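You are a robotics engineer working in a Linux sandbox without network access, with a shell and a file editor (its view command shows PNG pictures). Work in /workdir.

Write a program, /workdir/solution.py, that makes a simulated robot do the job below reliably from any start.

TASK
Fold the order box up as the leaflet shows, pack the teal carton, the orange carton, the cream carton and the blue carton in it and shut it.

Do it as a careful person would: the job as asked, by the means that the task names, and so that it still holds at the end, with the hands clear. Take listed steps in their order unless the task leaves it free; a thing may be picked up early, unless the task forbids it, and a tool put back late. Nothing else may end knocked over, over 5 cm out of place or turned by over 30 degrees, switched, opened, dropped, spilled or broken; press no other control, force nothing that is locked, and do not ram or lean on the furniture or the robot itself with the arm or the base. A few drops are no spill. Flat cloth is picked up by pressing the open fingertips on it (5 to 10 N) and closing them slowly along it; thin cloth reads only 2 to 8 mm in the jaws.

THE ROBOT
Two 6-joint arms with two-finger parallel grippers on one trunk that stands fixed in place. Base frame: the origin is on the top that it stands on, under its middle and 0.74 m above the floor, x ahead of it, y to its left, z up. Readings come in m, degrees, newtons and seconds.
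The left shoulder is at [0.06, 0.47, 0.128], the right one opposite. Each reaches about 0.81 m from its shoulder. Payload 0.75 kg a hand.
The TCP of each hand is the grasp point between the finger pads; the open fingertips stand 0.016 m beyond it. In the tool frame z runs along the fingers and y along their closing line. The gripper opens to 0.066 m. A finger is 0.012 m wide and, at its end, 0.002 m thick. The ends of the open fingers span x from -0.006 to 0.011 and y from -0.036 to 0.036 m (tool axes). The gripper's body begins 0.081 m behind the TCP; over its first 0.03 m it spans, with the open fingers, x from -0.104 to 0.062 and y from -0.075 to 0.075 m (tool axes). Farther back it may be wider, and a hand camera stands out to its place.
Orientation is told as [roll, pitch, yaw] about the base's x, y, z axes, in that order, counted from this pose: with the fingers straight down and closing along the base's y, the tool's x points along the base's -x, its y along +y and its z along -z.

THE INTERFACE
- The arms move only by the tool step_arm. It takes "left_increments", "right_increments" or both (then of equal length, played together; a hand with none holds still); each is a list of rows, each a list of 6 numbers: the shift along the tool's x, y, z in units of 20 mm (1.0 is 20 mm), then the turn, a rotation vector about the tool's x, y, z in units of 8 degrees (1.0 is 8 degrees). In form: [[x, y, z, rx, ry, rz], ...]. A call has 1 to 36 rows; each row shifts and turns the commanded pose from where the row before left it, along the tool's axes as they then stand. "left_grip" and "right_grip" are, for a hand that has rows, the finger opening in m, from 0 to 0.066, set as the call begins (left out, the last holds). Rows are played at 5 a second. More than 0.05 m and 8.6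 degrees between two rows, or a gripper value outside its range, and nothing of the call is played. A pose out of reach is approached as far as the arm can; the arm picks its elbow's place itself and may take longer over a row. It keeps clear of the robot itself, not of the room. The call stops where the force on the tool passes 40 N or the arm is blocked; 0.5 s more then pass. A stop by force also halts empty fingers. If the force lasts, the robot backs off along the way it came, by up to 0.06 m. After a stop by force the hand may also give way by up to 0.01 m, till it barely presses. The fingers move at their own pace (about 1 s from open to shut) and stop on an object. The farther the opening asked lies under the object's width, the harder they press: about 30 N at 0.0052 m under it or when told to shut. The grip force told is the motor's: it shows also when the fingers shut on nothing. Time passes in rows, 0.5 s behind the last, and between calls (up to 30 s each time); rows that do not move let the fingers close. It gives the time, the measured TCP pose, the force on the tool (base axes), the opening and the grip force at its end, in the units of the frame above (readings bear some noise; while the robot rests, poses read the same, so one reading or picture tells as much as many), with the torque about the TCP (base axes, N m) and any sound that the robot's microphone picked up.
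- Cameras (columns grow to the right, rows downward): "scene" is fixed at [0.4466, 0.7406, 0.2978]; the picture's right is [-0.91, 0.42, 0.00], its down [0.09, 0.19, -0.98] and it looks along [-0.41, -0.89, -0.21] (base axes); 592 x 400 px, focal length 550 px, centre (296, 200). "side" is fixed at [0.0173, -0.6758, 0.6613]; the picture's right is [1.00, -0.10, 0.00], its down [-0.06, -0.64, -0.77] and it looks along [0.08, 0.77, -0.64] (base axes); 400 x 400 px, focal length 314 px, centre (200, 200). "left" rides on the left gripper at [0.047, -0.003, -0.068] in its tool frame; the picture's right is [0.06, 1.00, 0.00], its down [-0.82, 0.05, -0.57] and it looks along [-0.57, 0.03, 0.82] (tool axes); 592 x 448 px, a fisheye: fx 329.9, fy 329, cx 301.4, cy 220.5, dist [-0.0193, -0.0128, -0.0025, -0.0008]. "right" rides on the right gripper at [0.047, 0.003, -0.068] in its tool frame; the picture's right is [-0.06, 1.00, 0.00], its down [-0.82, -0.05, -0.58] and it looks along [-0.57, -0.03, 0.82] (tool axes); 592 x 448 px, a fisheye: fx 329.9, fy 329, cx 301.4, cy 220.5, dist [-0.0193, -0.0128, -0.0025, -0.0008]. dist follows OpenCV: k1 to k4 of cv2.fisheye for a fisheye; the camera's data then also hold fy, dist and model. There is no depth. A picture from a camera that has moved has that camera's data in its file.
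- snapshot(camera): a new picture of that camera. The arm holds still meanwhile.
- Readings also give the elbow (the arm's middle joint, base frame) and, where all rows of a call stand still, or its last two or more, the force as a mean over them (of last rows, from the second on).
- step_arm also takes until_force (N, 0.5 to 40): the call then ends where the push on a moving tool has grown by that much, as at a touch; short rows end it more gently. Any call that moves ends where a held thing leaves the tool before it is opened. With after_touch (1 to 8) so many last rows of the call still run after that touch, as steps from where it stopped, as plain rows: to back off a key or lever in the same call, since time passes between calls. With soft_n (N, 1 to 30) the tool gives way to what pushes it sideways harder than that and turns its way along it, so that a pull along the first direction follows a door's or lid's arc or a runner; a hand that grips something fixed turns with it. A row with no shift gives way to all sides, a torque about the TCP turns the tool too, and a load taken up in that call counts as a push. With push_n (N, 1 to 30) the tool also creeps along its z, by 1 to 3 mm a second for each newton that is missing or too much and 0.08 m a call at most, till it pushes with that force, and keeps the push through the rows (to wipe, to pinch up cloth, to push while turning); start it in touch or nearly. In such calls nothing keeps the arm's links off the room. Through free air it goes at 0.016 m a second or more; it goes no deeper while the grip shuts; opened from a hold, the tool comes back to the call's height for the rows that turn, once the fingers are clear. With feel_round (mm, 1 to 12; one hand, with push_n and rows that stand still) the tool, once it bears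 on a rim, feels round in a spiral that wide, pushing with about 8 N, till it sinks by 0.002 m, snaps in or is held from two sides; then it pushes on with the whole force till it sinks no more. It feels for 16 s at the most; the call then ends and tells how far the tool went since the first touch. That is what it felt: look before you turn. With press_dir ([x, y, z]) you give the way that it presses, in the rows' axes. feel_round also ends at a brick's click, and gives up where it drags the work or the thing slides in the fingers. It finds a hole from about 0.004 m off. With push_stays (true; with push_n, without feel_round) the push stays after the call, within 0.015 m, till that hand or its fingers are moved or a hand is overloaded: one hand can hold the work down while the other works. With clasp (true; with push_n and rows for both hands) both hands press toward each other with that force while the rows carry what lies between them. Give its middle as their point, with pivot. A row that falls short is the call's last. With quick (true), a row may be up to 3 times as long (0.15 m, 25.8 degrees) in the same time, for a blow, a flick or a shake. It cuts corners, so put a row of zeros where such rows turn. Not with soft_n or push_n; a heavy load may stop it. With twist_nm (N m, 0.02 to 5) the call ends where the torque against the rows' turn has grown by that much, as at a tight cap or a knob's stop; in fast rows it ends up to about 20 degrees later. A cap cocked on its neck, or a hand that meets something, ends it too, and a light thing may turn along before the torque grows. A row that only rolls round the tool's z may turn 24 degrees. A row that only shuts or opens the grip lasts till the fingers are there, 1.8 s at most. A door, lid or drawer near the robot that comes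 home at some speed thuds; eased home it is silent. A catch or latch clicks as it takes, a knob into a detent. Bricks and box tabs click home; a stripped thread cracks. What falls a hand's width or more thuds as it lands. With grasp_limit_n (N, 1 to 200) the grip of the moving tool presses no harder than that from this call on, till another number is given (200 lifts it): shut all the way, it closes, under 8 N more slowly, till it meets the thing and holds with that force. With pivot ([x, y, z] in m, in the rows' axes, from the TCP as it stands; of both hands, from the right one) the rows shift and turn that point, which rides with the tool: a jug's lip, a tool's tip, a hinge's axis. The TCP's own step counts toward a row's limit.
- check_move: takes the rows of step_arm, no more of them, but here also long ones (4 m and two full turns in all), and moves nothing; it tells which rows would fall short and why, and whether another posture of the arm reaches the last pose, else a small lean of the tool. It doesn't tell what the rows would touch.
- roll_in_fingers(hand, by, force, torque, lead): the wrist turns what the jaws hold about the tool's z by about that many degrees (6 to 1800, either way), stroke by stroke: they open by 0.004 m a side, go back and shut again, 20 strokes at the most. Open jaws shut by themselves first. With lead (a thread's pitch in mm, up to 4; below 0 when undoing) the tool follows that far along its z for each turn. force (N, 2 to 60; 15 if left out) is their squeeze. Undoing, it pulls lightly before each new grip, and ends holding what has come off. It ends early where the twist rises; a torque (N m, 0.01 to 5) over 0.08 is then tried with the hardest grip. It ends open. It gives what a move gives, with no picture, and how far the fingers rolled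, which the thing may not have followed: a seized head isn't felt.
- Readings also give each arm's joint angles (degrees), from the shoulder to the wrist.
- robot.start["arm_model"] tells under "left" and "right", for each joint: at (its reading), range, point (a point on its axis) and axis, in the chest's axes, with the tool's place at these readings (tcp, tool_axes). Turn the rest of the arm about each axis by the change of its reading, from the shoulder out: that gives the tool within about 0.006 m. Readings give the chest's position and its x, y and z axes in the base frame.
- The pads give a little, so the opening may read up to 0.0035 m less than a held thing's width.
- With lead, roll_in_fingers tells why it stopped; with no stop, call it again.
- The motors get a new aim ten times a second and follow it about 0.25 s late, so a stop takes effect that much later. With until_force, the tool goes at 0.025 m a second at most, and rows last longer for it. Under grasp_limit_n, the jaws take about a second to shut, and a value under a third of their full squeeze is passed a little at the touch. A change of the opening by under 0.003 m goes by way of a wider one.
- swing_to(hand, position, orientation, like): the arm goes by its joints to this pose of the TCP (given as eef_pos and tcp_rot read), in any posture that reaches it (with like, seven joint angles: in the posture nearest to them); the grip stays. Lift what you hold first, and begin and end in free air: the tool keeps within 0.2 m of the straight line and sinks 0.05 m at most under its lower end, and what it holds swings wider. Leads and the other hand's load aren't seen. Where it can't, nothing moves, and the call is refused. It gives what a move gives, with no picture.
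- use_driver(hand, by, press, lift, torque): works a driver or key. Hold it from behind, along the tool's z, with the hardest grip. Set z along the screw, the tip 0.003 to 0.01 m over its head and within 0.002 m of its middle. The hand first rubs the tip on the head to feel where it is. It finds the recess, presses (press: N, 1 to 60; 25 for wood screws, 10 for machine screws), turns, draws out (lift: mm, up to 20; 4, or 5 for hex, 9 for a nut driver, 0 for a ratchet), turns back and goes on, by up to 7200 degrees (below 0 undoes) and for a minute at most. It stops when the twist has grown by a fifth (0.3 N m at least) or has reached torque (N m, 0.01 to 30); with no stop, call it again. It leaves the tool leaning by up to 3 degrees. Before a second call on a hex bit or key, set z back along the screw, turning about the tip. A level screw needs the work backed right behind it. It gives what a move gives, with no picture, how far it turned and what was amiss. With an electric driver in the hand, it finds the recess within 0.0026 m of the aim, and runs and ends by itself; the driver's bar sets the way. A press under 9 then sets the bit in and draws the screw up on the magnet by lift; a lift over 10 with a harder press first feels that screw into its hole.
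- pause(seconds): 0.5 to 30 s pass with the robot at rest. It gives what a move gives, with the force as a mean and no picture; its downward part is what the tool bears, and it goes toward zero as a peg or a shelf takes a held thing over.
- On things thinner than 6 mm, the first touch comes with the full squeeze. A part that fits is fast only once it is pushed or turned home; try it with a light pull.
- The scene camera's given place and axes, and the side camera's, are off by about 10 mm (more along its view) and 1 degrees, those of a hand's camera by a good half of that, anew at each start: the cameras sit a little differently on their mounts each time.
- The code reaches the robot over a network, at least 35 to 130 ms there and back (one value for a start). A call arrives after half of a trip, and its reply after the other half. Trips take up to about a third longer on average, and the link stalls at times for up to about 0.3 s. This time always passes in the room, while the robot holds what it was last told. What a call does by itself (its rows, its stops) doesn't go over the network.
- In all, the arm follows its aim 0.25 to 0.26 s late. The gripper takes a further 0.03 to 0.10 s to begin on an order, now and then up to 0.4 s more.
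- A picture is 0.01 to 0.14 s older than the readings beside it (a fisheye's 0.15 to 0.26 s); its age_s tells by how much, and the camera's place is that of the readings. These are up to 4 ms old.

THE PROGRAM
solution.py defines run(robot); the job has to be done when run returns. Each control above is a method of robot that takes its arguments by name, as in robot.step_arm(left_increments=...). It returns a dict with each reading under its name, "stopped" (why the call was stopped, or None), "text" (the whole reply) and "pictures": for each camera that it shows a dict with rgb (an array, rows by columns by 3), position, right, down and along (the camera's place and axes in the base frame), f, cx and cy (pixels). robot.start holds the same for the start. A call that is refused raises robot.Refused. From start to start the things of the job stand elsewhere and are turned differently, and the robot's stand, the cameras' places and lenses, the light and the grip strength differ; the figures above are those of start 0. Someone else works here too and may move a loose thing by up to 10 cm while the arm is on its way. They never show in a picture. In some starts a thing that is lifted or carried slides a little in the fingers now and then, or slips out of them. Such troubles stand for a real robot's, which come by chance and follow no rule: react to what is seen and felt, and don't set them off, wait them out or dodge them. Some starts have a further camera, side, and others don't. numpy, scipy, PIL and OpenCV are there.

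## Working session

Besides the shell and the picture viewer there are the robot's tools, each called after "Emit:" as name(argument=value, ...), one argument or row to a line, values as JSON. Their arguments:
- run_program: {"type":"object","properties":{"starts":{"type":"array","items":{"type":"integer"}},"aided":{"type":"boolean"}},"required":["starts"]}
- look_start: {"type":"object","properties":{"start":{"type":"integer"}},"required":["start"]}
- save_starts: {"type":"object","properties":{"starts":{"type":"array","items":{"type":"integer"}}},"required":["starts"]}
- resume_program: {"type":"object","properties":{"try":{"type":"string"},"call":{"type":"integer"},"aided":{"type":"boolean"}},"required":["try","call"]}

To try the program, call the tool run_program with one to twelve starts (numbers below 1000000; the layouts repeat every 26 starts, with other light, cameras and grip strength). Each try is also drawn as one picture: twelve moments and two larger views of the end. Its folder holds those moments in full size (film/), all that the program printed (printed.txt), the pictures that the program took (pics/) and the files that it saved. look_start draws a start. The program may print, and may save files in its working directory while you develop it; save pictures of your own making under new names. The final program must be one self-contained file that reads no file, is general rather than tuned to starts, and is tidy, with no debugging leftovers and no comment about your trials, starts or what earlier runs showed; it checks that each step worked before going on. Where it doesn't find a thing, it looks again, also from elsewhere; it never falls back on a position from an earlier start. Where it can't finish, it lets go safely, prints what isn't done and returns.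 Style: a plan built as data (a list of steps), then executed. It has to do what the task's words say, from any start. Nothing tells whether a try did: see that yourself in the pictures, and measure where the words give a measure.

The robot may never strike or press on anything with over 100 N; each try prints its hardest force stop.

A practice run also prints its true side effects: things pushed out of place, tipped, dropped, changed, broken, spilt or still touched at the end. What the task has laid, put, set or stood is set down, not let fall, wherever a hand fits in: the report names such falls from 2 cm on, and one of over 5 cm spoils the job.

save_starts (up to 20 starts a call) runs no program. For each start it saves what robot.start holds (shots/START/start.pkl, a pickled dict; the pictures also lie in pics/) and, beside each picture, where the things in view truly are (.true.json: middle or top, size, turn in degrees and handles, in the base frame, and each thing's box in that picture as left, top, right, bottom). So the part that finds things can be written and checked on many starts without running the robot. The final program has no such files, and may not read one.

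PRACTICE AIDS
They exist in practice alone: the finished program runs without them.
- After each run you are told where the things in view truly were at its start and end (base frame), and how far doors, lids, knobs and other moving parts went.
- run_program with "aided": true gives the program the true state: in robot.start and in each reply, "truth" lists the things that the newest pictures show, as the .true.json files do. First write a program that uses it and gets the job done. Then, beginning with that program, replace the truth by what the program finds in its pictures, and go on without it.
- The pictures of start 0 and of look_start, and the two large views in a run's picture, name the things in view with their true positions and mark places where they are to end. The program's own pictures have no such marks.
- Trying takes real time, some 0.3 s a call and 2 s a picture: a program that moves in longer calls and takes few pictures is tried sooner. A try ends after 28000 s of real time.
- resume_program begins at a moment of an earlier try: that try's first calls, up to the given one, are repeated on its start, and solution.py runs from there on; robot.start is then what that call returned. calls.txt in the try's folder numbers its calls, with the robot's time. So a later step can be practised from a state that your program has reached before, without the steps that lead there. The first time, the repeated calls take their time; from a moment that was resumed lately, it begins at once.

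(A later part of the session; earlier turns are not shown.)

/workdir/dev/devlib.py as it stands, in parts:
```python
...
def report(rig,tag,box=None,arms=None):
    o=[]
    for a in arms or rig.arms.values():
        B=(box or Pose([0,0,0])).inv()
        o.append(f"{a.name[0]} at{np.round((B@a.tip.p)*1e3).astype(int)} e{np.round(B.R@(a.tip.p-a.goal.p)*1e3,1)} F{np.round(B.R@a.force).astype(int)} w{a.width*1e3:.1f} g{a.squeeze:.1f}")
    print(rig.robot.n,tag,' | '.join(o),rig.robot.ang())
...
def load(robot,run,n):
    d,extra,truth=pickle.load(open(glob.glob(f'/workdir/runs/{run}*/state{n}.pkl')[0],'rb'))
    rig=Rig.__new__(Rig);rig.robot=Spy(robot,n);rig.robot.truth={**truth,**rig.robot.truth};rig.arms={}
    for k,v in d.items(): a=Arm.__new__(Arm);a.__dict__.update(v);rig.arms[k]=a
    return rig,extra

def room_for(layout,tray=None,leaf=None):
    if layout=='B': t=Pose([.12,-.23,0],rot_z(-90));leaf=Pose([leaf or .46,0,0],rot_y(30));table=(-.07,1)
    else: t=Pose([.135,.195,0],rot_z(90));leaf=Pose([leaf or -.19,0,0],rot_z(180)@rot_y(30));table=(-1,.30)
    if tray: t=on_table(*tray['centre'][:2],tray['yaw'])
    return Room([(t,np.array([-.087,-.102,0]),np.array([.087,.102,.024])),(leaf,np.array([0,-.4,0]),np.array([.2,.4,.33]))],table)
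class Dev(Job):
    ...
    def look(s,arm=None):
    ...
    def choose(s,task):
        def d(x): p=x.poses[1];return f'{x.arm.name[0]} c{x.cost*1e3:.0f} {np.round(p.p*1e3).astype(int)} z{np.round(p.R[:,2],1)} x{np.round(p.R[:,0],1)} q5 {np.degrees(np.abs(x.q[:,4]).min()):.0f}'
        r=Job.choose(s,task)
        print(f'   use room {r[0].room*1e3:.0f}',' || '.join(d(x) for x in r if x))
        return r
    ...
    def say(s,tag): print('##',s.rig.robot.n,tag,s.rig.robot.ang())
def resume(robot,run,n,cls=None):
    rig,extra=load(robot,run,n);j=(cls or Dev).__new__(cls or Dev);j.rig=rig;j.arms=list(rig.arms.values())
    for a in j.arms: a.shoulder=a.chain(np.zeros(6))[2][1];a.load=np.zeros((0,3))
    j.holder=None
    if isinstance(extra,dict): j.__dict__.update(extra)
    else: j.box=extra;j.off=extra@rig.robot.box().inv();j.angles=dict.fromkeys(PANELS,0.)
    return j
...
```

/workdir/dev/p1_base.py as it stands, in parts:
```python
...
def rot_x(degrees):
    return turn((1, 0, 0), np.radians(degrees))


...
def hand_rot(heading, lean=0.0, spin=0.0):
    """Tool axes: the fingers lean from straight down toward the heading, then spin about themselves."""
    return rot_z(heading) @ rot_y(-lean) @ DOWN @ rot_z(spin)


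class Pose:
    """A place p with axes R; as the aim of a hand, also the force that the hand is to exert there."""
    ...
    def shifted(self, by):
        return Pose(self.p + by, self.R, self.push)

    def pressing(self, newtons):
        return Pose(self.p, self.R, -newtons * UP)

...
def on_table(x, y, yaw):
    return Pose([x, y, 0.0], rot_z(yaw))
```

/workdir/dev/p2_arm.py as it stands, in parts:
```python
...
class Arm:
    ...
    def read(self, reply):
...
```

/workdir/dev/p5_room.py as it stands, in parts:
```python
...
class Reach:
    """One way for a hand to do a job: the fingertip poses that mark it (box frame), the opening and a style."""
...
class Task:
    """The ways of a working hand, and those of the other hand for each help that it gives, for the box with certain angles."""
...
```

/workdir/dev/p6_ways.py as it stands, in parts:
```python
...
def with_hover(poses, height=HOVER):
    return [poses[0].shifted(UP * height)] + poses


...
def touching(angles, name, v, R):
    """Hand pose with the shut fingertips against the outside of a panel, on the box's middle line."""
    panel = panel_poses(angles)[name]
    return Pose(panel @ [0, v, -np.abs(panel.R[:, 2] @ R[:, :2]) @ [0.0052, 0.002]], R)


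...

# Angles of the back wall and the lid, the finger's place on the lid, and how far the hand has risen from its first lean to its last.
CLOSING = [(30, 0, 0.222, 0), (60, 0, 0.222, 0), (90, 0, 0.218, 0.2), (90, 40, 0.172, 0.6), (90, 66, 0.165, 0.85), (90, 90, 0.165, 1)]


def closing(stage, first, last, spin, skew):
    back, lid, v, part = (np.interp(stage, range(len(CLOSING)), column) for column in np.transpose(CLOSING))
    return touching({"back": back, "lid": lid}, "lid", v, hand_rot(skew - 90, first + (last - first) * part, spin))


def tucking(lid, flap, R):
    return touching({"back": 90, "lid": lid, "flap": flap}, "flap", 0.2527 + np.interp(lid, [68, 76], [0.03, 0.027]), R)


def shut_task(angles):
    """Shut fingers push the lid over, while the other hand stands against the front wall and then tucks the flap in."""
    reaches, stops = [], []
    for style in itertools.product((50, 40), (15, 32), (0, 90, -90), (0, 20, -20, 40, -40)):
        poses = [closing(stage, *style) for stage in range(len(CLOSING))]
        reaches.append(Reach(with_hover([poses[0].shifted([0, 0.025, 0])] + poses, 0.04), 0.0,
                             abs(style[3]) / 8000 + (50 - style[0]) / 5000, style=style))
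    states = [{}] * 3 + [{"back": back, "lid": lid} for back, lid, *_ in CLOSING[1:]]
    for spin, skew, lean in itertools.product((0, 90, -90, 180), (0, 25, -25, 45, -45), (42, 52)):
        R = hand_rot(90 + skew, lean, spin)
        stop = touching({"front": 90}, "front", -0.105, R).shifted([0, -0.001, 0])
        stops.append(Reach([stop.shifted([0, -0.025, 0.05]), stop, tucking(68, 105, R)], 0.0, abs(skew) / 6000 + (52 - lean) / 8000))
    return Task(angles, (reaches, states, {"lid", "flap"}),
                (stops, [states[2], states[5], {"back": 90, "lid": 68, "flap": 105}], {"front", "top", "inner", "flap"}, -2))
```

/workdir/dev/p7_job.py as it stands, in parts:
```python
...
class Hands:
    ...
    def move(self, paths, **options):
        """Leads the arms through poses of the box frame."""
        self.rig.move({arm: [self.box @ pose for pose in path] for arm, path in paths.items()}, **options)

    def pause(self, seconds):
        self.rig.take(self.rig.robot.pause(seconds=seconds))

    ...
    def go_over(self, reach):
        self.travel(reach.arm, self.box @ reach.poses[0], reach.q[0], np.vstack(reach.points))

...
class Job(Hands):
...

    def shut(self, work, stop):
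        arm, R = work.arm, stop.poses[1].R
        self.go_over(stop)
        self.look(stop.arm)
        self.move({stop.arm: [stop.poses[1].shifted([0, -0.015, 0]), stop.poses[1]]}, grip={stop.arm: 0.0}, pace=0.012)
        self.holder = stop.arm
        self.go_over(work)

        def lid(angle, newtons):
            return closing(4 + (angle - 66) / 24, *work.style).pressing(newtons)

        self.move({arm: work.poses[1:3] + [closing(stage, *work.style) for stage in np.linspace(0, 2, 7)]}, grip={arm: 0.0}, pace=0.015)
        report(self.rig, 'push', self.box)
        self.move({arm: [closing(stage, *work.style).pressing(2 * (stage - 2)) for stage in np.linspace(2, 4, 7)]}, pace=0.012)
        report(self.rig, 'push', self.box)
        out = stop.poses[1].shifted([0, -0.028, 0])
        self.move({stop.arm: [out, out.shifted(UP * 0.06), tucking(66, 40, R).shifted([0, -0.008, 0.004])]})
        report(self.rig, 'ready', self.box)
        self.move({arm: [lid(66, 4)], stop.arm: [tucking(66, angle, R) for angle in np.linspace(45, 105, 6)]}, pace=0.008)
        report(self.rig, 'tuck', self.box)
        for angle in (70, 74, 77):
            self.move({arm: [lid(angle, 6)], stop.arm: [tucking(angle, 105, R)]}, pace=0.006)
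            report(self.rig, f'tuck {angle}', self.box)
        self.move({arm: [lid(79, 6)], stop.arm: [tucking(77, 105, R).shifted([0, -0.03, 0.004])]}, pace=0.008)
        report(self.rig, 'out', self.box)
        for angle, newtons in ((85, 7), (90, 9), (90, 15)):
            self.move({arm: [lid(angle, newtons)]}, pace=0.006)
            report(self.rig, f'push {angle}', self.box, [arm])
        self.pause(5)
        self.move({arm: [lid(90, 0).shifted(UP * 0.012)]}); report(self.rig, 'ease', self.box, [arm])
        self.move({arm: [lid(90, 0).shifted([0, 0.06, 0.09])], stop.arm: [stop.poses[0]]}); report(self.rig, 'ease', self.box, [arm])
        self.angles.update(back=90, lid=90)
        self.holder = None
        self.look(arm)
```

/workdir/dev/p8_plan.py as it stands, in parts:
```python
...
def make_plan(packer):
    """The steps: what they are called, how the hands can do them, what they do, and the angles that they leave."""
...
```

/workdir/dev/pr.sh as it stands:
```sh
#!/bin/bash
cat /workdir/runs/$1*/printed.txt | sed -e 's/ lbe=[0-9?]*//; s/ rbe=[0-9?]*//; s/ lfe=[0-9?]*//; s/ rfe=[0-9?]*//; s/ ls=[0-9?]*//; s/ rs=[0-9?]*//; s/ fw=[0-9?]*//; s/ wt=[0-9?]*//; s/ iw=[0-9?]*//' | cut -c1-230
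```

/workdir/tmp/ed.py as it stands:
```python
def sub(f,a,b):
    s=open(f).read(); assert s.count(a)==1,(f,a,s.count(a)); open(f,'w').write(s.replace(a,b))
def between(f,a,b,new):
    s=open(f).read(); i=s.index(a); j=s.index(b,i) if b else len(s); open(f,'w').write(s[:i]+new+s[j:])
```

```bash
cd /workdir
python3 - <<'E'
import sys; sys.path.insert(0,'tmp')
from ed import *
f='dev/p6_ways.py'
s=open(f).read()
i=s.index('# Angles of the back wall and the lid, the finger')
s=s[:i]+'''# Angles of the back wall and the lid, the finger's place on the lid, and how far the hand has risen from its first lean to its last.
CLOSING = [(30, 0, 0.222, 0), (60, 0, 0.222, 0), (90, 0, 0.218, 0.2), (90, 40, 0.18, 0.6), (90, 64, 0.175, 0.85), (90, 90, 0.175, 1)]
# Place (v, z) and lean of the fingers whose flank stands against the front wall at first, and then turns the flap in.
STOPPING = (-0.0745, 0.035, 45)
TUCKING = [(-0.108, 0.066, 7), (-0.09, 0.065, 8), (-0.071, 0.06, 20), (-0.055, 0.058, 33)]


def closing(stage, first, last, spin, skew):
    back, lid, v, part = (np.interp(stage, range(len(CLOSING)), column) for column in np.transpose(CLOSING))
    return touching({"back": back, "lid": lid}, "lid", v, hand_rot(skew - 90, first + (last - first) * part, spin))


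def tucking(v, z, lean, tilt, spin, newtons=0):
    R = rot_x(lean) @ hand_rot(0, tilt, spin)
    return Pose([0, v - np.abs(R[1, :2]) @ [0.0052, 0.002], z], R, (0, newtons, 0))


def shut_task(angles):
    """Shut fingers push the lid over, while the other hand stands against the front wall and then tucks the flap in."""
    reaches, stops = [], []
    for style in itertools.product((50, 40), (15, 32), (0, 90, -90), (0, 20, -20, 40, -40)):
        poses = [closing(stage, *style) for stage in range(len(CLOSING))]
        reaches.append(Reach(with_hover([poses[0].shifted([0, 0.025, 0])] + poses, 0.04), 0.0,
                             abs(style[3]) / 8000 + (50 - style[0]) / 5000, style=style))
    states = [{}] * 3 + [{"back": back, "lid": lid} for back, lid, *_ in CLOSING[1:]]
    for style in itertools.product((0, 18, -18, 32, -32), (0, 180, 90, -90)):
        poses = [tucking(*stage, *style) for stage in (STOPPING, TUCKING[1], TUCKING[-1])]
        stops.append(Reach([poses[0].shifted([0, -0.025, 0.05])] + poses, 0.0, abs(style[0]) / 6000 + 0.003 * (style[1] == -90), style=style))
    return Task(angles, (reaches, states, {"lid", "flap"}),
                (stops, [states[2], states[5], states[6], {**states[6], "flap": 105}], {"front", "top", "inner", "flap", "lid"}, -2))
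'''
open(f,'w').write(s)
f='dev/p7_job.py'
s=open(f).read()
i=s.index('    def shut(self')
s=s[:i]+'''    def shut(self, work, stop):
        arm = work.arm
        self.go_over(stop)
        self.look(stop.arm)
        self.move({stop.arm: [stop.poses[1].shifted([0, -0.015, 0]), stop.poses[1]]}, grip={stop.arm: 0.0}, pace=0.012)
        self.holder = stop.arm
        self.go_over(work)
        off = {arm: 0.0, stop.arm: 0.0}

        def lid(angle, newtons=4):
            return closing(np.interp(angle, [40, 64, 90], [3, 4, 5]), *work.style).pressing(newtons).shifted(UP * off[arm])

        def tuck(*stage, newtons=0):
            return tucking(*stage, *stop.style, newtons).shifted(UP * off[stop.arm])

        self.move({arm: work.poses[1:3] + [closing(stage, *work.style) for stage in np.linspace(0, 2, 7)]}, grip={arm: 0.0}, pace=0.015)
        report(self.rig, 'push', self.box)
        self.move({arm: [closing(stage, *work.style).pressing(4 * (stage - 2)) for stage in np.linspace(2, 3, 4)] + [lid(56)]}, pace=0.012)
        report(self.rig, 'push', self.box)
        out = stop.poses[1].shifted([0, -0.03, 0])
        self.move({stop.arm: [out, tuck(*TUCKING[0]).shifted(UP * 0.008), tuck(*TUCKING[0])]})
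        off = {each: each.goal.p[2] - each.tip.p[2] for each in off}
        report(self.rig, 'ready', self.box)
        self.move({arm: [lid(64)], stop.arm: [tuck(*TUCKING[0])]}, pace=0.008)
        report(self.rig, 'ready', self.box)
        for stage, newtons in zip(TUCKING[1:], (1, 4, 6)):
            self.move({stop.arm: [tuck(*stage, newtons=newtons)]}, pace=0.008)
            report(self.rig, 'tuck', self.box)
        v, z, lean = TUCKING[-1]
        for angle, back in ((69, 0), (74, 0), (79, 0.006)):
            self.move({arm: [lid(angle, 7)], stop.arm: [tuck(v - back, z, lean, newtons=6)]}, pace=0.006)
            report(self.rig, f'tuck {angle}', self.box)
        self.move({arm: [lid(80, 7)], stop.arm: [tuck(v - 0.04, z + 0.004, lean)]}, pace=0.008)
        report(self.rig, 'out', self.box)
        for angle, newtons in ((85, 9), (90, 12), (90, 18)):
            self.move({arm: [lid(angle, newtons)]}, pace=0.006)
            report(self.rig, f'push {angle}', self.box, [arm])
        self.pause(5)
        self.move({arm: [lid(90, 0).shifted(UP * 0.012)]}); report(self.rig, 'ease', self.box, [arm])
        self.move({arm: [lid(90, 0).shifted([0, 0.06, 0.09])], stop.arm: [stop.poses[0]]}); report(self.rig, 'ease', self.box, [arm])
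        self.angles.update(back=90, lid=90)
        self.holder = None
        self.look(arm)
'''
open(f,'w').write(s)
E
cat > solution.py <<'E'
import sys; sys.path.insert(0,'/workdir/dev')
import devlib; from devlib import *
def script(j):
    j.room=room_for('B',dict(centre=[.116,-.192],yaw=-96),.49)
    j.shut(*j.choose(shut_task(j.angles)))
def run(robot):
    j=resume(robot,'052_start24',337)
    script(j); j.pause(10); j.look(); j.say('end')
if __name__=='__main__':
    from fake import Dry
    j=Dry(24); j.box=on_table(.327,-.005,61)
    for s in make_plan("right")[:17]: j.angles.update(s.result)
    script(j)
E
OMP_NUM_THREADS=1 python3 solution.py; tail -5 runs/052_start24/calls.txt | cut -c1-200; grep -n "^ *33[67]" runs/052_start24/calls.txt | cut -c1-200
```

```text
   use room 20 l c0 [  0 229  74] z[ 0.  -0.8 -0.6] x[-1. -0. -0.] q5 40 || r c3 [  0 -77  35] z[ 0.3  0.7 -0.7] x[-1.   0.2 -0.2] q5 58
  ?? gaps 4 {'room': 0}
  ?? gaps 9 {'room': 0}
357 682.5 s step_arm
358 682.6 s snapshot
359 693.2 s pause
360 693.3 s snapshot
361 693.4 s snapshot
336:336 645.6 s step_arm
337:337 645.6 s snapshot
```

```bash
cd /workdir; python3 - <<'E'
import sys; sys.path.insert(0,'tmp')
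from ed import *
f='dev/p7_job.py'
sub(f,"self.move({stop.arm: [stop.poses[1].shifted([0, -0.015, 0]), stop.poses[1]]}, grip={stop.arm: 0.0}, pace=0.012)","self.move({stop.arm: [stop.poses[1].shifted([0, -0.012, 0.012]), stop.poses[1]]}, grip={stop.arm: 0.0}, pace=0.012)")
sub(f,"""        out = stop.poses[1].shifted([0, -0.03, 0])
        self.move({stop.arm: [out, tuck(*TUCKING[0]).shifted(UP * 0.008), tuck(*TUCKING[0])]})""","""        self.move({stop.arm: [tuck(*TUCKING[0]).shifted(UP * 0.008), tuck(*TUCKING[0])]})""")
E
OMP_NUM_THREADS=1 python3 solution.py
```

```text
   use room 20 l c0 [  0 229  74] z[ 0.  -0.8 -0.6] x[-1. -0. -0.] q5 40 || r c3 [  0 -77  35] z[ 0.3  0.7 -0.7] x[-1.   0.2 -0.2] q5 58
```

Emit:
resume_program(
  try="052_start24",
  call=337,
  aided=true,
)

```text
start 24: the program ran to its end; ended at 692 s after 26 calls; force stops 0; side effects: none; picture: runs/053_start24/film.png
truly, at the start (base frame, m): order box middle [0.165, 0.116, 0.002], turned -100.0 degrees; teal carton middle [0.073, -0.147, 0.014], turned -93.0 degrees; order box inside top [0.167, 0.116, 0.003], turned -100.0 degrees; orange carton middle [0.064, -0.226, 0.013], turned -99.0 degrees; cream carton middle [0.165, -0.157, 0.013], turned -99.0 degrees; blue carton middle [0.156, -0.237, 0.014], turned -93.0 degrees; order box left back ear middle [0.28, 0.218, 0.002], turned to 0.0 degrees (shut 90.0, open 0.0); order box left lid wing middle [0.37, 0.191, 0.002], turned to 0.0 degrees (shut 90.0, open 0.0); order box left side middle [0.186, 0.235, 0.002], turned to 0.0 degrees (shut 90.0, open 0.0); order box left front ear middle [0.09, 0.252, 0.002], turned to -0.0 degrees (shut 90.0, open 0.0); order box lid middle [0.348, 0.084, 0.002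], turned to 0.0 degrees (shut 90.0, open 0.0); order box back wall middle [0.259, 0.099, 0.002], turned to -0.0 degrees (shut 90.0, open 0.0)
truly, at the end (base frame, m): order box middle [0.33, -0.007, 0.002], turned 60.0 degrees; teal carton middle [0.326, -0.047, 0.013], turned -120.0 degrees; order box inside top [0.328, -0.006, 0.003], turned 60.0 degrees; orange carton middle [0.369, 0.013, 0.012], turned -119.0 degrees; cream carton middle [0.292, -0.022, 0.012], turned -121.0 degrees; blue carton middle [0.325, 0.038, 0.013], turned -120.0 degrees; order box wall top middle [0.389, -0.041, 0.05], turned to 81.4 degrees (shut 90.0, open 0.0); order box front wall middle [0.392, -0.042, 0.026], turned to 89.5 degrees (shut 90.0, open 0.0); order box inner wall middle [0.386, -0.039, 0.027], turned to 97.6 degrees (shut 90.0, open 0.0); order box lid flap middle [0.382, -0.037, 0.023], turned to 84.4 degrees (shut 90.0, open 0.0); order box left front ear middle [0.356, -0.099, 0.026], turned to 89.6 degrees (shut 90.0, open 0.0); order box back wall middle [0.267, 0.029, 0.026], turned to 87.5 degrees (shut 90.0, open 0.0); order box lid middle [0.324, -0.003, 0.046], turned to 95.3 degrees (shut 90.0, open 0.0); order box left back ear middle [0.236, -0.033, 0.026], turned to 89.4 degrees (shut 90.0, open 0.0); order box right lid wing middle [0.371, 0.074, 0.028], turned to 94.3 degrees (shut 90.0, open 0.0); order box right side middle [0.378, 0.077, 0.026], turned to 89.9 degrees (shut 90.0, open 0.0)
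truly, parts that move: order box left back ear turns from 90 (shut) to 0 (open) degrees: 0 at the start, 0 to 90.1 on the way, 89.4 at the end; order box left lid wing turns from 90 (shut) to 0 (open) degrees: 0 at the start, 0 to 152 on the way, 89.4 at the end; order box left side turns from 90 (shut) to 0 (open) degrees: 0 at the start, 0 to 89.2 on the way, 89.2 at the end; order box left front ear turns from 90 (shut) to 0 (open) degrees: -0 at the start, -0 to 89.6 on the way, 89.6 at the end; order box lid turns from 90 (shut) to 0 (open) degrees: 0 at the start, -1 to 95.3 on the way, 95.3 at the end; order box back wall turns from 90 (shut) to 0 (open) degrees: -0 at the start, -0 to 90.5 on the way, 87.5 at the end; order box wall top turns from 90 (shut) to 0 (open) degrees: 83.9 at the start, 81.4 to 83.9 on the way, 81.4 at the end; order box right front ear turns from 90 (shut) to 0 (open) degrees: 89.6 at the start, 89.6 to 89.6 on the way, 89.6 at the end
006, 0.002] 61.0 t0 lbe=90 llw=89? ls=89? lfe=90? l=63 bw=90 fw=90 wt=82 iw=98 rbe=90 rs=90? rlw=95 rfe=90 lf=78
349 tuck l at[ 0 23 77] e[ 0.2  0.5 -1.7] F[4 8 6] w0.0 g25.8 | r at[ -3 -49  60] e[-3.1  8.1 -3.4] F[-10   1  -1] w0.0 g18.5 box [0.33, -0.007, 0.002] 60.0 t0 lbe=90 llw=89? ls=89? lfe=90? l=61 bw=90 fw=90 wt=82 iw=98 rbe=90 rs=90? rlw=95 rfe=90 lf=118
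350 tuck 69 l at[ 0 22 74] e[-0.1  1.  -0.4] F[ 5 11  9] w0.0 g25.8 | r at[ -3 -48  61] e[-3.   9.1 -2.7] F[-11   2  -3] w0.0 g18.5 box [0.33, -0.007, 0.002] 60.0 t0 lbe=90 llw=89? ls=89? lfe=90? l=64 bw=90 fw=90 wt=82 iw=98 rbe=90 rs=90? rlw=95 rfe=90 lf=122
351 tuck 74 l at[ 0 21 73] e[-0.1  1.7  2.2] F[ 5 11 11] w0.0 g25.6 | r at[ -3 -51  60] e[-3.2  6.3 -3.5] F[-11   1  -2] w0.0 g18.4 box [0.33, -0.007, 0.002] 60.0 t0 lbe=90 llw=89? ls=89? lfe=90? l=67 bw=90 fw=90 wt=82 iw=98 rbe=90 rs=90? rlw=95 rfe=90 lf=120
352 tuck 79 l at[ 0 19 66] e[-0.2  1.3  0.2] F[5 9 9] w0.0 g25.7 | r at[ -2 -58  60] e[-2.1  5.3 -3.6] F[-13   2  -3] w0.0 g18.2 box [0.33, -0.007, 0.002] 60.0 t0 lbe=90 llw=89? ls=89? lfe=90? l=75 bw=90 fw=90 wt=82 iw=98 rbe=90 rs=90? rlw=95 rfe=90 lf=114
353 out l at[ 0 20 59] e[-0.1  2.6 -6.1] F[4 6 4] w0.0 g25.9 | r at[ -1 -99  67] e[-0.7 -1.2 -0.4] F[-12   6   0] w0.0 g18.7 box [0.33, -0.007, 0.002] 60.0 t0 lbe=89 llw=89? ls=89? lfe=90? l=85 bw=87 fw=90 wt=82 iw=98 rbe=89 rs=90? rlw=95 rfe=90 lf=92
354 push 85 l at[ 1 20 52] e[ 1.5  3.8 -8.5] F[3 6 5] w0.0 g25.5 box [0.33, -0.007, 0.002] 60.0 t0 lbe=89 llw=89? ls=89? lfe=90? l=93 bw=87 fw=90 wt=81 iw=98 rbe=89 rs=90? rlw=94 rfe=90 lf=87
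355 push 90 l at[ 1 20 49] e[ 1.4  3.7 -6.7] F[5 9 9] w0.0 g26.1 box [0.33, -0.007, 0.002] 60.0 t0 lbe=90 llw=89? ls=89? lfe=90? l=95 bw=88 fw=90 wt=81 iw=98 rbe=90 rs=90? rlw=94 rfe=90 lf=85
356 push 90 l at[ 1 20 49] e[ 1.2  4.2 -7.2] F[-5 -2 17] w0.0 g25.6 box [0.33, -0.007, 0.001] 60.0 t0 lbe=89 llw=89? ls=89? lfe=90? l=95 bw=88 fw=90 wt=81 iw=98 rbe=89 rs=90? rlw=94 rfe=90 lf=85
358 ease l at[ 3 15 61] e[ 3.3 -0.9 -6.4] F[-2 -2 -6] w0.0 g25.9 box [0.33, -0.007, 0.002] 60.0 t0 lbe=89 llw=89? ls=89? lfe=90? l=95 bw=88 fw=90 wt=81 iw=98 rbe=89 rs=90? rlw=94 rfe=90 lf=84
359 ease l at[  1  77 138] e[ 0.7  0.6 -7.3] F[-3 -3 -2] w0.0 g25.9 box [0.33, -0.007, 0.002] 60.0 t0 lbe=89 llw=89? ls=89? lfe=90? l=95 bw=88 fw=90 wt=81 iw=98 rbe=89 rs=90? rlw=94 rfe=90 lf=84
## 363 end box [0.33, -0.007, 0.002] 60.0 t0 lbe=89 llw=89? ls=89? lfe=90 l=95 bw=88 fw=90 wt=81 iw=98 rbe=89 rs=90? rlw=94 rfe=90? lf=84
```

```bash
cd /workdir; dev/pr.sh 053 | head -12| cut -c1-260
```

```text
   use room 20 l c0 [  0 229  74] z[ 0.  -0.8 -0.6] x[-1. -0. -0.] q5 40 || r c3 [  0 -77  35] z[ 0.3  0.7 -0.7] x[-1.   0.2 -0.2] q5 58
343 push l at[  2  74 146] e[ 1.8 -0.3 -1.5] F[ 7  8 -1] w0.0 g25.8 | r at[  1 -76  35] e[ 1.   1.1 -0.3] F[ 2 -1  4] w0.0 g18.7 box [0.329, -0.005, 0.002] 61.0 t0 llw=89 l=14 bw=81 rlw=95 lf=62
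344 push l at[ 1 25 80] e[ 1.3  0.2 -2.5] F[5 8 3] w0.0 g25.6 | r at[  1 -76  35] e[ 1.2  1.2 -0.4] F[ 1 -1  4] w0.0 g18.1 box [0.329, -0.005, 0.002] 61.0 t0 llw=89 l=58 bw=90 rlw=95 lf=62
345 ready l at[ 1 25 79] e[ 1.1  0.2 -3.6] F[6 7 3] w0.0 g25.8 | r at[   1 -110   61] e[ 0.6  0.2 -5.5] F[ 7 -2  2] w0.0 g18.5 box [0.329, -0.005, 0.002] 61.0 t0 llw=89 l=59 bw=90 rlw=95 lf=62
346 ready l at[ 1 23 75] e[ 0.9  1.  -3.9] F[4 8 2] w0.0 g26.1 | r at[   0 -109   65] e[-0.4  0.8 -6.2] F[-1  0 -6] w0.0 g19.4 box [0.329, -0.005, 0.002] 61.0 t0 llw=89? l=64 bw=90 rlw=95 lf=62
347 tuck l at[ 1 23 75] e[ 1.3  0.9 -4.2] F[5 8 2] w0.0 g25.8 | r at[  2 -89  66] e[ 1.5  3.  -4.5] F[14 -5 -2] w0.0 g17.7 box [0.329, -0.005, 0.002] 61.0 t0 llw=89? l=64 bw=90 rlw=95 lf=62
348 tuck l at[ 1 23 76] e[ 0.6  0.9 -2.8] F[4 9 6] w0.0 g25.9 | r at[ -1 -77  64] e[-0.6 -3.8 -1.5] F[-7  0 -1] w0.0 g18.1 box [0.329, -0.006, 0.002] 61.0 t0 llw=89? l=63 bw=90 rlw=95 lf=78
349 tuck l at[ 0 23 77] e[ 0.2  0.5 -1.7] F[4 8 6] w0.0 g25.8 | r at[ -3 -49  60] e[-3.1  8.1 -3.4] F[-10   1  -1] w0.0 g18.5 box [0.33, -0.007, 0.002] 60.0 t0 llw=89? l=61 bw=90 rlw=95 lf=118
350 tuck 69 l at[ 0 22 74] e[-0.1  1.  -0.4] F[ 5 11  9] w0.0 g25.8 | r at[ -3 -48  61] e[-3.   9.1 -2.7] F[-11   2  -3] w0.0 g18.5 box [0.33, -0.007, 0.002] 60.0 t0 llw=89? l=64 bw=90 rlw=95 lf=122
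351 tuck 74 l at[ 0 21 73] e[-0.1  1.7  2.2] F[ 5 11 11] w0.0 g25.6 | r at[ -3 -51  60] e[-3.2  6.3 -3.5] F[-11   1  -2] w0.0 g18.4 box [0.33, -0.007, 0.002] 60.0 t0 llw=89? l=67 bw=90 rlw=95 lf=120
352 tuck 79 l at[ 0 19 66] e[-0.2  1.3  0.2] F[5 9 9] w0.0 g25.7 | r at[ -2 -58  60] e[-2.1  5.3 -3.6] F[-13   2  -3] w0.0 g18.2 box [0.33, -0.007, 0.002] 60.0 t0 llw=89? l=75 bw=90 rlw=95 lf=114
353 out l at[ 0 20 59] e[-0.1  2.6 -6.1] F[4 6 4] w0.0 g25.9 | r at[ -1 -99  67] e[-0.7 -1.2 -0.4] F[-12   6   0] w0.0 g18.7 box [0.33, -0.007, 0.002] 60.0 t0 llw=89? l=85 bw=87 rlw=95 lf=92
```

View /workdir/runs/053_start24/film.png

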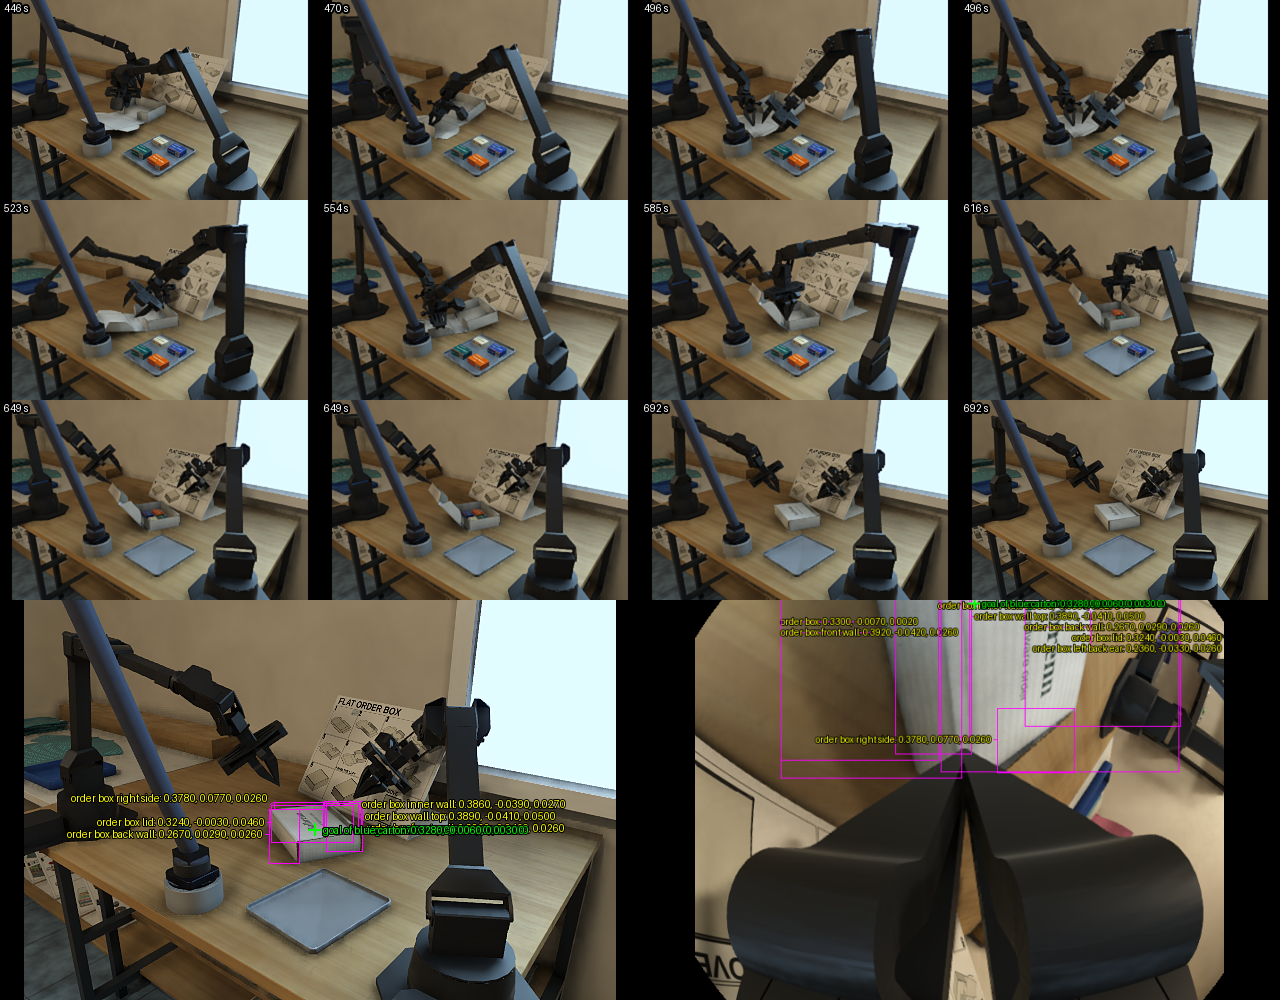

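```bash
cd /workdir
for r in 046 048 052 053; do grep -E "^##|press|limit|wait|lifted" runs/${r}_start24/printed.txt | sed -E 's/^(.{0,28}).*(fw=[0-9?]+ wt=[0-9?]+ iw=[0-9?]+).*/\1 \2/' | cut -c1-80; done; cat dev/p4_vision.py; cat dev/survey0.py
```

```text
193 press l at[ 29 -70  21]  fw=90 wt=78 iw=102
194 limit 10 l at[ 29 -70  2 fw=90 wt=81 iw=100
195 limit 6 l at[ 29 -70  20 fw=90 wt=84 iw=96
196 press l at[ 29 -70  19]  fw=90 wt=87 iw=94
198 wait l at[ 32 -69  20] e fw=90 wt=89 iw=91
199 lifted l at[ 31 -70  21] fw=89 wt=88 iw=91
## 201 roll the inner wall i fw=89 wt=88 iw=91
## 218 FAILED fold the left  fw=89? wt=86? iw=93?
    self.move({arm: [self.box.inv() @ arm.goal] * 4 + arc}, pace=0.008, wait=2, 
## 225 raise the back wall w fw=89 wt=84 iw=95
235 pressed l at[ 51 262  26 fw=89? wt=84? iw=95
## 242 fold the flap up box  fw=89? wt=84? iw=95
251 pressed l at[-11 186   4 fw=89? wt=84? iw=95?
## 258 fold the left wing up fw=89? wt=84? iw=95?
273 pressed l at[106 198  28 fw=89? wt=82? iw=97
## 280 fold the right wing u fw=89? wt=82? iw=97
  !! 299 ['stopped in row 2 (left hand): the force on the tool passed its limit 
## 299 FAILED shut the lid a fw=90 wt=81 iw=98
devlib.Trouble: a move was cut short: stopped in row 2 (left hand): the force on
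234 pressed l at[ 51 262  26 fw=89? wt=84? iw=95
## 242 fold the flap up box  fw=89? wt=84? iw=95
251 pressed l at[ -9 189   4 fw=89? wt=84? iw=95?
## 258 fold the left wing up fw=89? wt=84? iw=95?
273 pressed l at[104 190  28 fw=90? wt=82? iw=97
## 281 fold the right wing u fw=90? wt=82? iw=97
## 292 raise the lid box [0. fw=90 wt=82 iw=97
## 305 pack the teal carton  fw=90 wt=82 iw=97
## 316 pack the orange carto fw=90 wt=82 iw=97
## 327 pack the cream carton fw=90 wt=82 iw=97
## 337 pack the blue carton  fw=90 wt=82 iw=97
## 358 shut the lid box [0.3 fw=90 wt=82 iw=97
## 361 end box [0.329, -0.00 fw=90 wt=82 iw=97
## 363 end box [0.33, -0.007 fw=90 wt=81 iw=98

# ---------------------------------------------------------------- seeing

class View:
    """A picture of a hand camera, with the readings of its arm."""

    def __init__(self, picture, arm):
        self.arm, self.q, self.way, self.width = arm, arm.q.copy(), arm.way.copy(), arm.width
        self.torque = arm.weight_torque(self.q)
        self.rgb = np.asarray(picture["rgb"]).astype(np.float32)
        self.focal, self.centre = np.array([picture["f"], picture["fy"]]), np.array([picture["cx"], picture["cy"]])
        self.dist = np.asarray(picture["dist"], float)
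        self.grey = gaussian_filter(self.rgb.mean(axis=2), 0.6)
        self.white = float(np.percentile(self.rgb.min(axis=2), 92))
        dark = gaussian_filter(self.rgb.max(axis=2), 1.0) < max(45.0, 0.36 * self.white)
        dark = cv2.morphologyEx(dark.astype(np.uint8), cv2.MORPH_OPEN, np.ones((15, 15), np.uint8))
        self.blocked = cv2.dilate(dark, np.ones((11, 11), np.uint8))  # by the fingers or the lens's rim

    def camera(self, errors=None):
        arm = self.arm
        errors = arm.errors if errors is None else errors
        return arm.chain(self.q + arm.deviation(self.torque, self.way, errors))[0] @ arm.mount(errors)

    def pixels(self, points):
        """Pixels of points in the camera's frame."""
        off = np.hypot(points[..., 0], points[..., 1]) + 1e-12
        angle = np.arctan2(off, points[..., 2])
        square, k = np.minimum(angle, 1.2) ** 2, self.dist
        radius = angle * (1 + square * (k[0] + square * (k[1] + square * (k[2] + square * k[3]))))
        return self.centre + self.focal * points[..., :2] * (radius / off)[..., None]

    def rays(self, pixels):
        lens = np.array([[self.focal[0], 0, self.centre[0]], [0, self.focal[1], self.centre[1]], [0, 0, 1]])
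        flat = cv2.fisheye.undistortPoints(np.asarray(pixels, float).reshape(-1, 1, 2), lens, self.dist).reshape(-1, 2)
        return np.c_[flat, np.ones(len(flat))]

    @staticmethod
    def sample(image, pixels, outside=np.nan, order=1):
        return map_coordinates(image, [pixels[..., 1], pixels[..., 0]], order=order, cval=outside)

    def from_above(self, grid):
        """Colours seen at the places of a grid in the base frame, and where there is a free view."""
        pixels = self.pixels(self.camera().inv() @ grid).astype(np.float32)
        colours = cv2.remap(self.rgb, pixels[..., 0], pixels[..., 1], cv2.INTER_LINEAR)
        return colours, self.sample(self.blocked, pixels, outside=1, order=0) == 0


def finger_corners(view, side):
    """The two corners of one open fingertip (side -1: at the picture's left), in pixels."""
    light = gaussian_filter(view.rgb.max(axis=2), 0.7)
    roll = rot_z(3.4 if view.arm.name == "left" else -3.4)[:2, :2]
    shape = np.array([[60 * side, 26], [0, 0], [-4 * side, 29], [20 * side, 88]]) @ roll.T

    def along_edges(shape):
        rows = []
        for i in range(3):
            length = np.linalg.norm(shape[i + 1] - shape[i])
            way = (shape[i + 1] - shape[i]) / length
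            rows += [(*(shape[i] + way * t), -side * way[1], side * way[0], i) for t in np.arange(5, length - 4, 2.0)]
        rows = np.array(rows)
        return rows[:, :2], rows[:, 2:4], rows[:, 4]

    points, normals, _ = along_edges(shape)
    shifts = np.stack(np.meshgrid(np.arange(-60, 61, 2) + 301 + side * 118, np.arange(96, 230, 2)), -1).reshape(-1, 1, 2)
    outer, inner = (np.log(view.sample(light, shifts + points + k * normals, 0) + 15) for k in (3, -3))
    score = np.minimum(outer - inner, 0.6).mean(axis=1)
    if score.max() < 0.45:
        return None
    shape = shape + shifts[score.argmax(), 0]
    reach = np.arange(-6, 6.1, 0.25)
    for _ in range(2):
        points, normals, edge = along_edges(shape)
        profile = view.sample(light, points[:, None] + normals[:, None] * reach[:, None], 0)
        found = points + normals * reach[2:-2][(profile[:, 4:] - profile[:, :-4]).argmax(axis=1)][:, None]
        lines = [cv2.fitLine(found[edge == i].astype(np.float32), cv2.DIST_HUBER, 0.3, 0.01, 0.01).ravel() for i in range(3)]
        for i, (a, b) in enumerate(zip(lines, lines[1:]), 1):
            shape[i] = a[2:] + a[:2] * np.linalg.lstsq(np.array([a[:2], -b[:2]]).T, b[2:] - a[2:], rcond=None)[0][0]
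        for i, line in ((0, lines[0]), (3, lines[2])):
            shape[i] = line[2:] + line[:2] * ((shape[i] - line[2:]) @ line[:2])
    return shape[1:3]


def fingertips_in_camera(view):
    """The middle of the open fingertips in the camera's frame, or None."""
    corners = [finger_corners(view, side) for side in (-1, 1)]
    if corners[0] is None or corners[1] is None:
        return None
    across, middles = view.arm.nominal_mount.R[1] * view.width, []
    for a, b in zip(view.rays(corners[0]), view.rays(corners[1])):
        depth = np.linalg.lstsq(np.array([-a, b]).T, across, rcond=None)[0]
        middles.append((a * depth[0] + b * depth[1]) / 2)
    return np.mean(middles, axis=0) if abs(np.linalg.norm(middles[0] - middles[1]) - 0.0104) < 0.001 else None


def find_blank(views):
    """Rough pose of the flat blank: where its outline best covers what is white on the table."""
    cell = 0.004
    xs, ys = np.arange(-0.45, 0.75, cell), np.arange(-0.6, 0.6, cell)
    grid = np.stack([*np.meshgrid(xs, ys), np.full((len(ys), len(xs)), CARD)], -1)
    votes = np.zeros(grid.shape[:2], np.float32)
    for view in views:
        colours, free = view.from_above(grid)
        least = colours.min(axis=2)
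        near = np.linalg.norm(grid - view.camera().p, axis=2) < 0.7
        white = np.percentile(least[free & near], 93)
        votes += (free & near) * np.where((least > 0.68 * white) & (least > 0.75 * colours.max(axis=2)), 1, -1)
    votes, best, half = np.clip(votes, -1, 1).astype(np.float32), (-np.inf, None), 82
    for yaw in np.arange(-180, 180, 3.0):
        mask = np.zeros((2 * half + 1,) * 2, np.uint8)
        for *_, outline in PANELS.values():
            cv2.fillPoly(mask, [np.round((outline @ rot_z(yaw)[:2, :2].T / cell + half) * 8).astype(np.int32)], 1, shift=3)
        template = 2.0 * mask - cv2.dilate(mask, np.ones((13, 13), np.uint8))
        score = cv2.matchTemplate(votes, template.astype(np.float32), cv2.TM_CCORR) / np.abs(template).sum()
        row, column = np.unravel_index(score.argmax(), score.shape)
        if score.max() > best[0]:
            best = (score.max(), on_table(xs[column + half], ys[row + half], yaw))
    return best[1] if best[0] > 0.4 else None


def fit_flat(view, box, searches=(24, 14, 8, 4, 3)):
    """Pose of the camera in the frame of the flat blank and its information matrix; None if the edges do not fit."""
    points = np.c_[EDGE_PLACE, np.full(len(EDGE_PLACE), CARD)]
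    outward = np.c_[EDGE_NORMAL, np.zeros(len(points))]
    along = np.cross(UP, outward)
    camera = box.inv() @ view.camera()
    for search in searches:
        seen = camera.inv()
        pixels = view.pixels(seen @ points)
        normal = (view.pixels(seen @ (points + along * 1e-4)) - pixels)[:, ::-1] * [1, -1]
        normal *= np.sign(((view.pixels(seen @ (points + outward * 1e-4)) - pixels) * normal).sum(axis=1))[:, None]
        normal /= np.linalg.norm(normal, axis=1)[:, None] + 1e-12
        reach = np.arange(-search - 1, search + 1.1, 0.25)
        profile = view.sample(view.grey, pixels[:, None] + normal[:, None] * reach[:, None])
        drop = np.nan_to_num(profile[:, :-8] - profile[:, 8:])
        best = drop.argmax(axis=1)
        found = pixels + normal * reach[4:-4][best][:, None]
        free = view.sample(view.blocked, pixels, outside=1, order=0) == 0
        use = free & (view.sample(view.blocked, found, outside=1, order=0) == 0) & (drop.max(axis=1) > 0.08 * view.white)
        use &= (best > 0) & (best < drop.shape[1] - 1)
        if use.sum() < 60:
            return None

        def nudged(x):
            return Pose(camera.p + x[:3], exp_rot(x[3:]) @ camera.R)

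        def misses(x):
            return np.r_[((view.pixels(nudged(x).inv() @ points[use]) - found[use]) * normal[use]).sum(axis=1),
                         x * search * [20, 20, 20, 5, 5, 5]]

        fit = least_squares(misses, np.zeros(6), loss="cauchy", f_scale=search * 0.15, x_scale=0.01, max_nfev=15)
        camera = nudged(fit.x)
    view.share = (np.abs(fit.fun[:-6]) < 0.8).sum() / free.sum()
    return (camera, fit.jac.T @ fit.jac) if view.share > 0.55 else None


def calibrate(arms, sightings, tips, boxes):
    """Fits the arms' errors and the poses of the blank to sightings: (view, number of the pose, camera, information)."""
    count = len(ERROR_SPREAD)
    floor = np.diag(np.r_[[0.0005] * 3, np.radians([0.12] * 3)] ** 2)
    weights = [np.linalg.cholesky(np.linalg.inv(0.5 * np.linalg.inv(info) + floor)).T for *_, info in sightings]

    def unpack(x):
        errors = {arm: x[i * count:(i + 1) * count] * ERROR_SPREAD for i, arm in enumerate(arms)}
        moves = x[len(arms) * count:].reshape(-1, 3)
        return errors, [on_table(*(np.r_[box.p[:2], box.yaw] + move * [0.01, 0.01, 2])) for box, move in zip(boxes, moves)]

    def misses(x):
        errors, poses = unpack(x)
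        rows = [x[:len(arms) * count]]
        for (view, number, camera, _), weight in zip(sightings, weights):
            model = poses[number].inv() @ view.camera(errors[view.arm])
            rows.append(weight @ np.r_[model.p - camera.p, log_rot(model.R @ camera.R.T)])
        rows += [(arm.mount(errors[arm]) @ tips[arm] - TIP - [0, 0, 0.0003]) / 0.0004 for arm in arms if arm in tips]
        return np.concatenate(rows)

    first = np.r_[np.concatenate([arm.errors / ERROR_SPREAD for arm in arms]), np.zeros(3 * len(boxes))]
    fit = least_squares(misses, first, loss="soft_l1", f_scale=2.0, max_nfev=8, diff_step=None)
    errors, poses = unpack(fit.x)
    for arm in arms:
        arm.errors = errors[arm]
        arm.goal = arm.true_tool(arm.q_goal, arm.way) @ Pose(TIP)
    return poses, fit.fun[len(arms) * count:][:6 * len(sightings)].reshape(-1, 6)

def survey(rig):
    L,R=rig.arms['left'],rig.arms['right'];arms=[L,R]
    t=time.process_time()
    for a in arms: rig.sync(a)
    rig.move({L:[Pose([.2,.25,.22],hand_rot(-90))],R:[Pose([.2,-.25,.22],hand_rot(90))]},pace=.03)
    views=[View(rig.picture(a.name),a) for a in arms]
    for a in arms:a.learn_trailing()
    box=find_blank(views);print('blank',box.p*1e3,box.yaw,rig.robot.ang(),time.process_time()-t)
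    S=[];tips={a:[] for a in arms}
    def add(v):
        f=fit_flat(v,box);tp=fingertips_in_camera(v)
        if tp is not None: tips[v.arm].append(tp)
        if f: S.append((v,0,*f))
        else: print('no fit',getattr(v,'share',0))
    for v in views: add(v)
    cal=lambda:calibrate(arms,S,{a:np.median(tips[a],0) for a in arms if tips[a]},[box])
    (box,),res=cal()
    for (u,v,z,hd,ln,sp) in [(.15,.05,.1,0,0,0),(.17,.03,.06,0,30,0),(.16,.04,.1,0,30,70),(.15,0,.1,0,0,-50),(.16,.08,.1,0,30,-70),(.15,.1,.12,0,-10,40)]:
        P={}
        for a in arms:
            s=np.sign((box.inv()@a.points[0])[0]);P[a]=[box@Pose([s*u,v,z],hand_rot(90+90*s+hd*s,ln,sp*s))]
        rig.move(P,pace=.03);report(rig,'cal',box)
        for a in arms: a.learn_trailing();add(View(rig.picture(a.name),a))
    (box,),res=cal()
    print('blank',box.p*1e3,box.yaw,np.abs(res).max(1),np.array([s[0].share for s in S]),time.process_time()-t)
    for a in arms: print(np.degrees(a.errors[:6]),a.errors[6:9]*1e3,np.degrees(a.errors[9:]),'\n fr',np.degrees(a.friction),np.degrees(a.bias),np.std(tips[a],0)*1e3)
    return box
```

```bash
cd /workdir; cat dev/mont.py; ls runs/*/view*.pkl | wc -l; for r in 041 046 048 052 053; do echo $r $(ls runs/${r}_start24/ | grep view | sed 's/view//;s/.pkl//' | sort -n); done
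python3 - <<'E'
import pickle,glob,numpy as np,cv2,sys
sys.path.insert(0,'dev'); import devlib; from devlib import *
import __main__
fs=[]
for r in ('041','046','048','052'):
    fs+=sorted(glob.glob(f'runs/{r}_start24/view*.pkl'),key=lambda f:int(f.split('view')[1][:-4]))
print(len(fs))
ims=[]
for f in fs:
    pic=pickle.load(open(f,'rb'))[0];im=cv2.resize(np.asarray(pic['rgb']),(296,224),interpolation=cv2.INTER_AREA).copy()
    cv2.putText(im,f[5:8]+':'+f.split('view')[1][:-4],(4,14),0,.5,(0,255,0),1);ims.append(im)
for k in range(0,len(ims),30):
    p=ims[k:k+30];p+=[p[0]*0]*(-len(p)%6)
    cv2.imwrite(f'tmp/m{k//30}.png',np.vstack([np.hstack(p[i:i+6]) for i in range(0,len(p),6)])[...,::-1])
E
```

```text
import sys,glob,cv2,numpy as np
# mont.py run cols sel...   sel: python slice over non-start pictures
run=glob.glob(f'/workdir/runs/{sys.argv[1]}*')[0];cols=int(sys.argv[2]);f=[x for x in sorted(glob.glob(run+'/pics/*.png'),key=lambda x:int(x.split('/')[-1].split('_')[0])) if '/000_' not in x]
sel=sys.argv[3] if len(sys.argv)>3 else ':'
f=[f[int(i)] for i in sel.split(',')] if ':' not in sel else eval(f'f[{sel}]')
sc=float(sys.argv[4]) if len(sys.argv)>4 else 1
g=[]
for x in f:
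    im=cv2.imread(x)
    if 'left' in x.split('/')[-1] or 'right' in x.split('/')[-1]: im=im[::-1,::-1]
    c=np.zeros((448,592,3),np.uint8);c[:im.shape[0],:im.shape[1]]=im;c=cv2.resize(c,None,fx=sc,fy=sc,interpolation=cv2.INTER_AREA if sc<1 else cv2.INTER_CUBIC);cv2.putText(c,x.split('/')[-1][:-4],(5,15),0,.5,(0,255,255));g.append(c)
while len(g)%cols: g.append(g[0]*0)
cv2.imwrite('/workdir/tmp/a.png',np.vstack([np.hstack(g[i:i+cols]) for i in range(0,len(g),cols)]));print(len(f))
164
041 36 43 49 55 63 71 77 83 89 94 101 109 114 121 127 134 140 147 152 158 167 172 187 194 200
046 175 181 201 209 214
048 209 215 225 227 242 245 258 265 267 280 285
052 227 242 245 258 265 267 281 287 292 295 302 305 307 313 316 318 324 327 329 334 337 340 358 360 361
053 340 360 362 363
66
```

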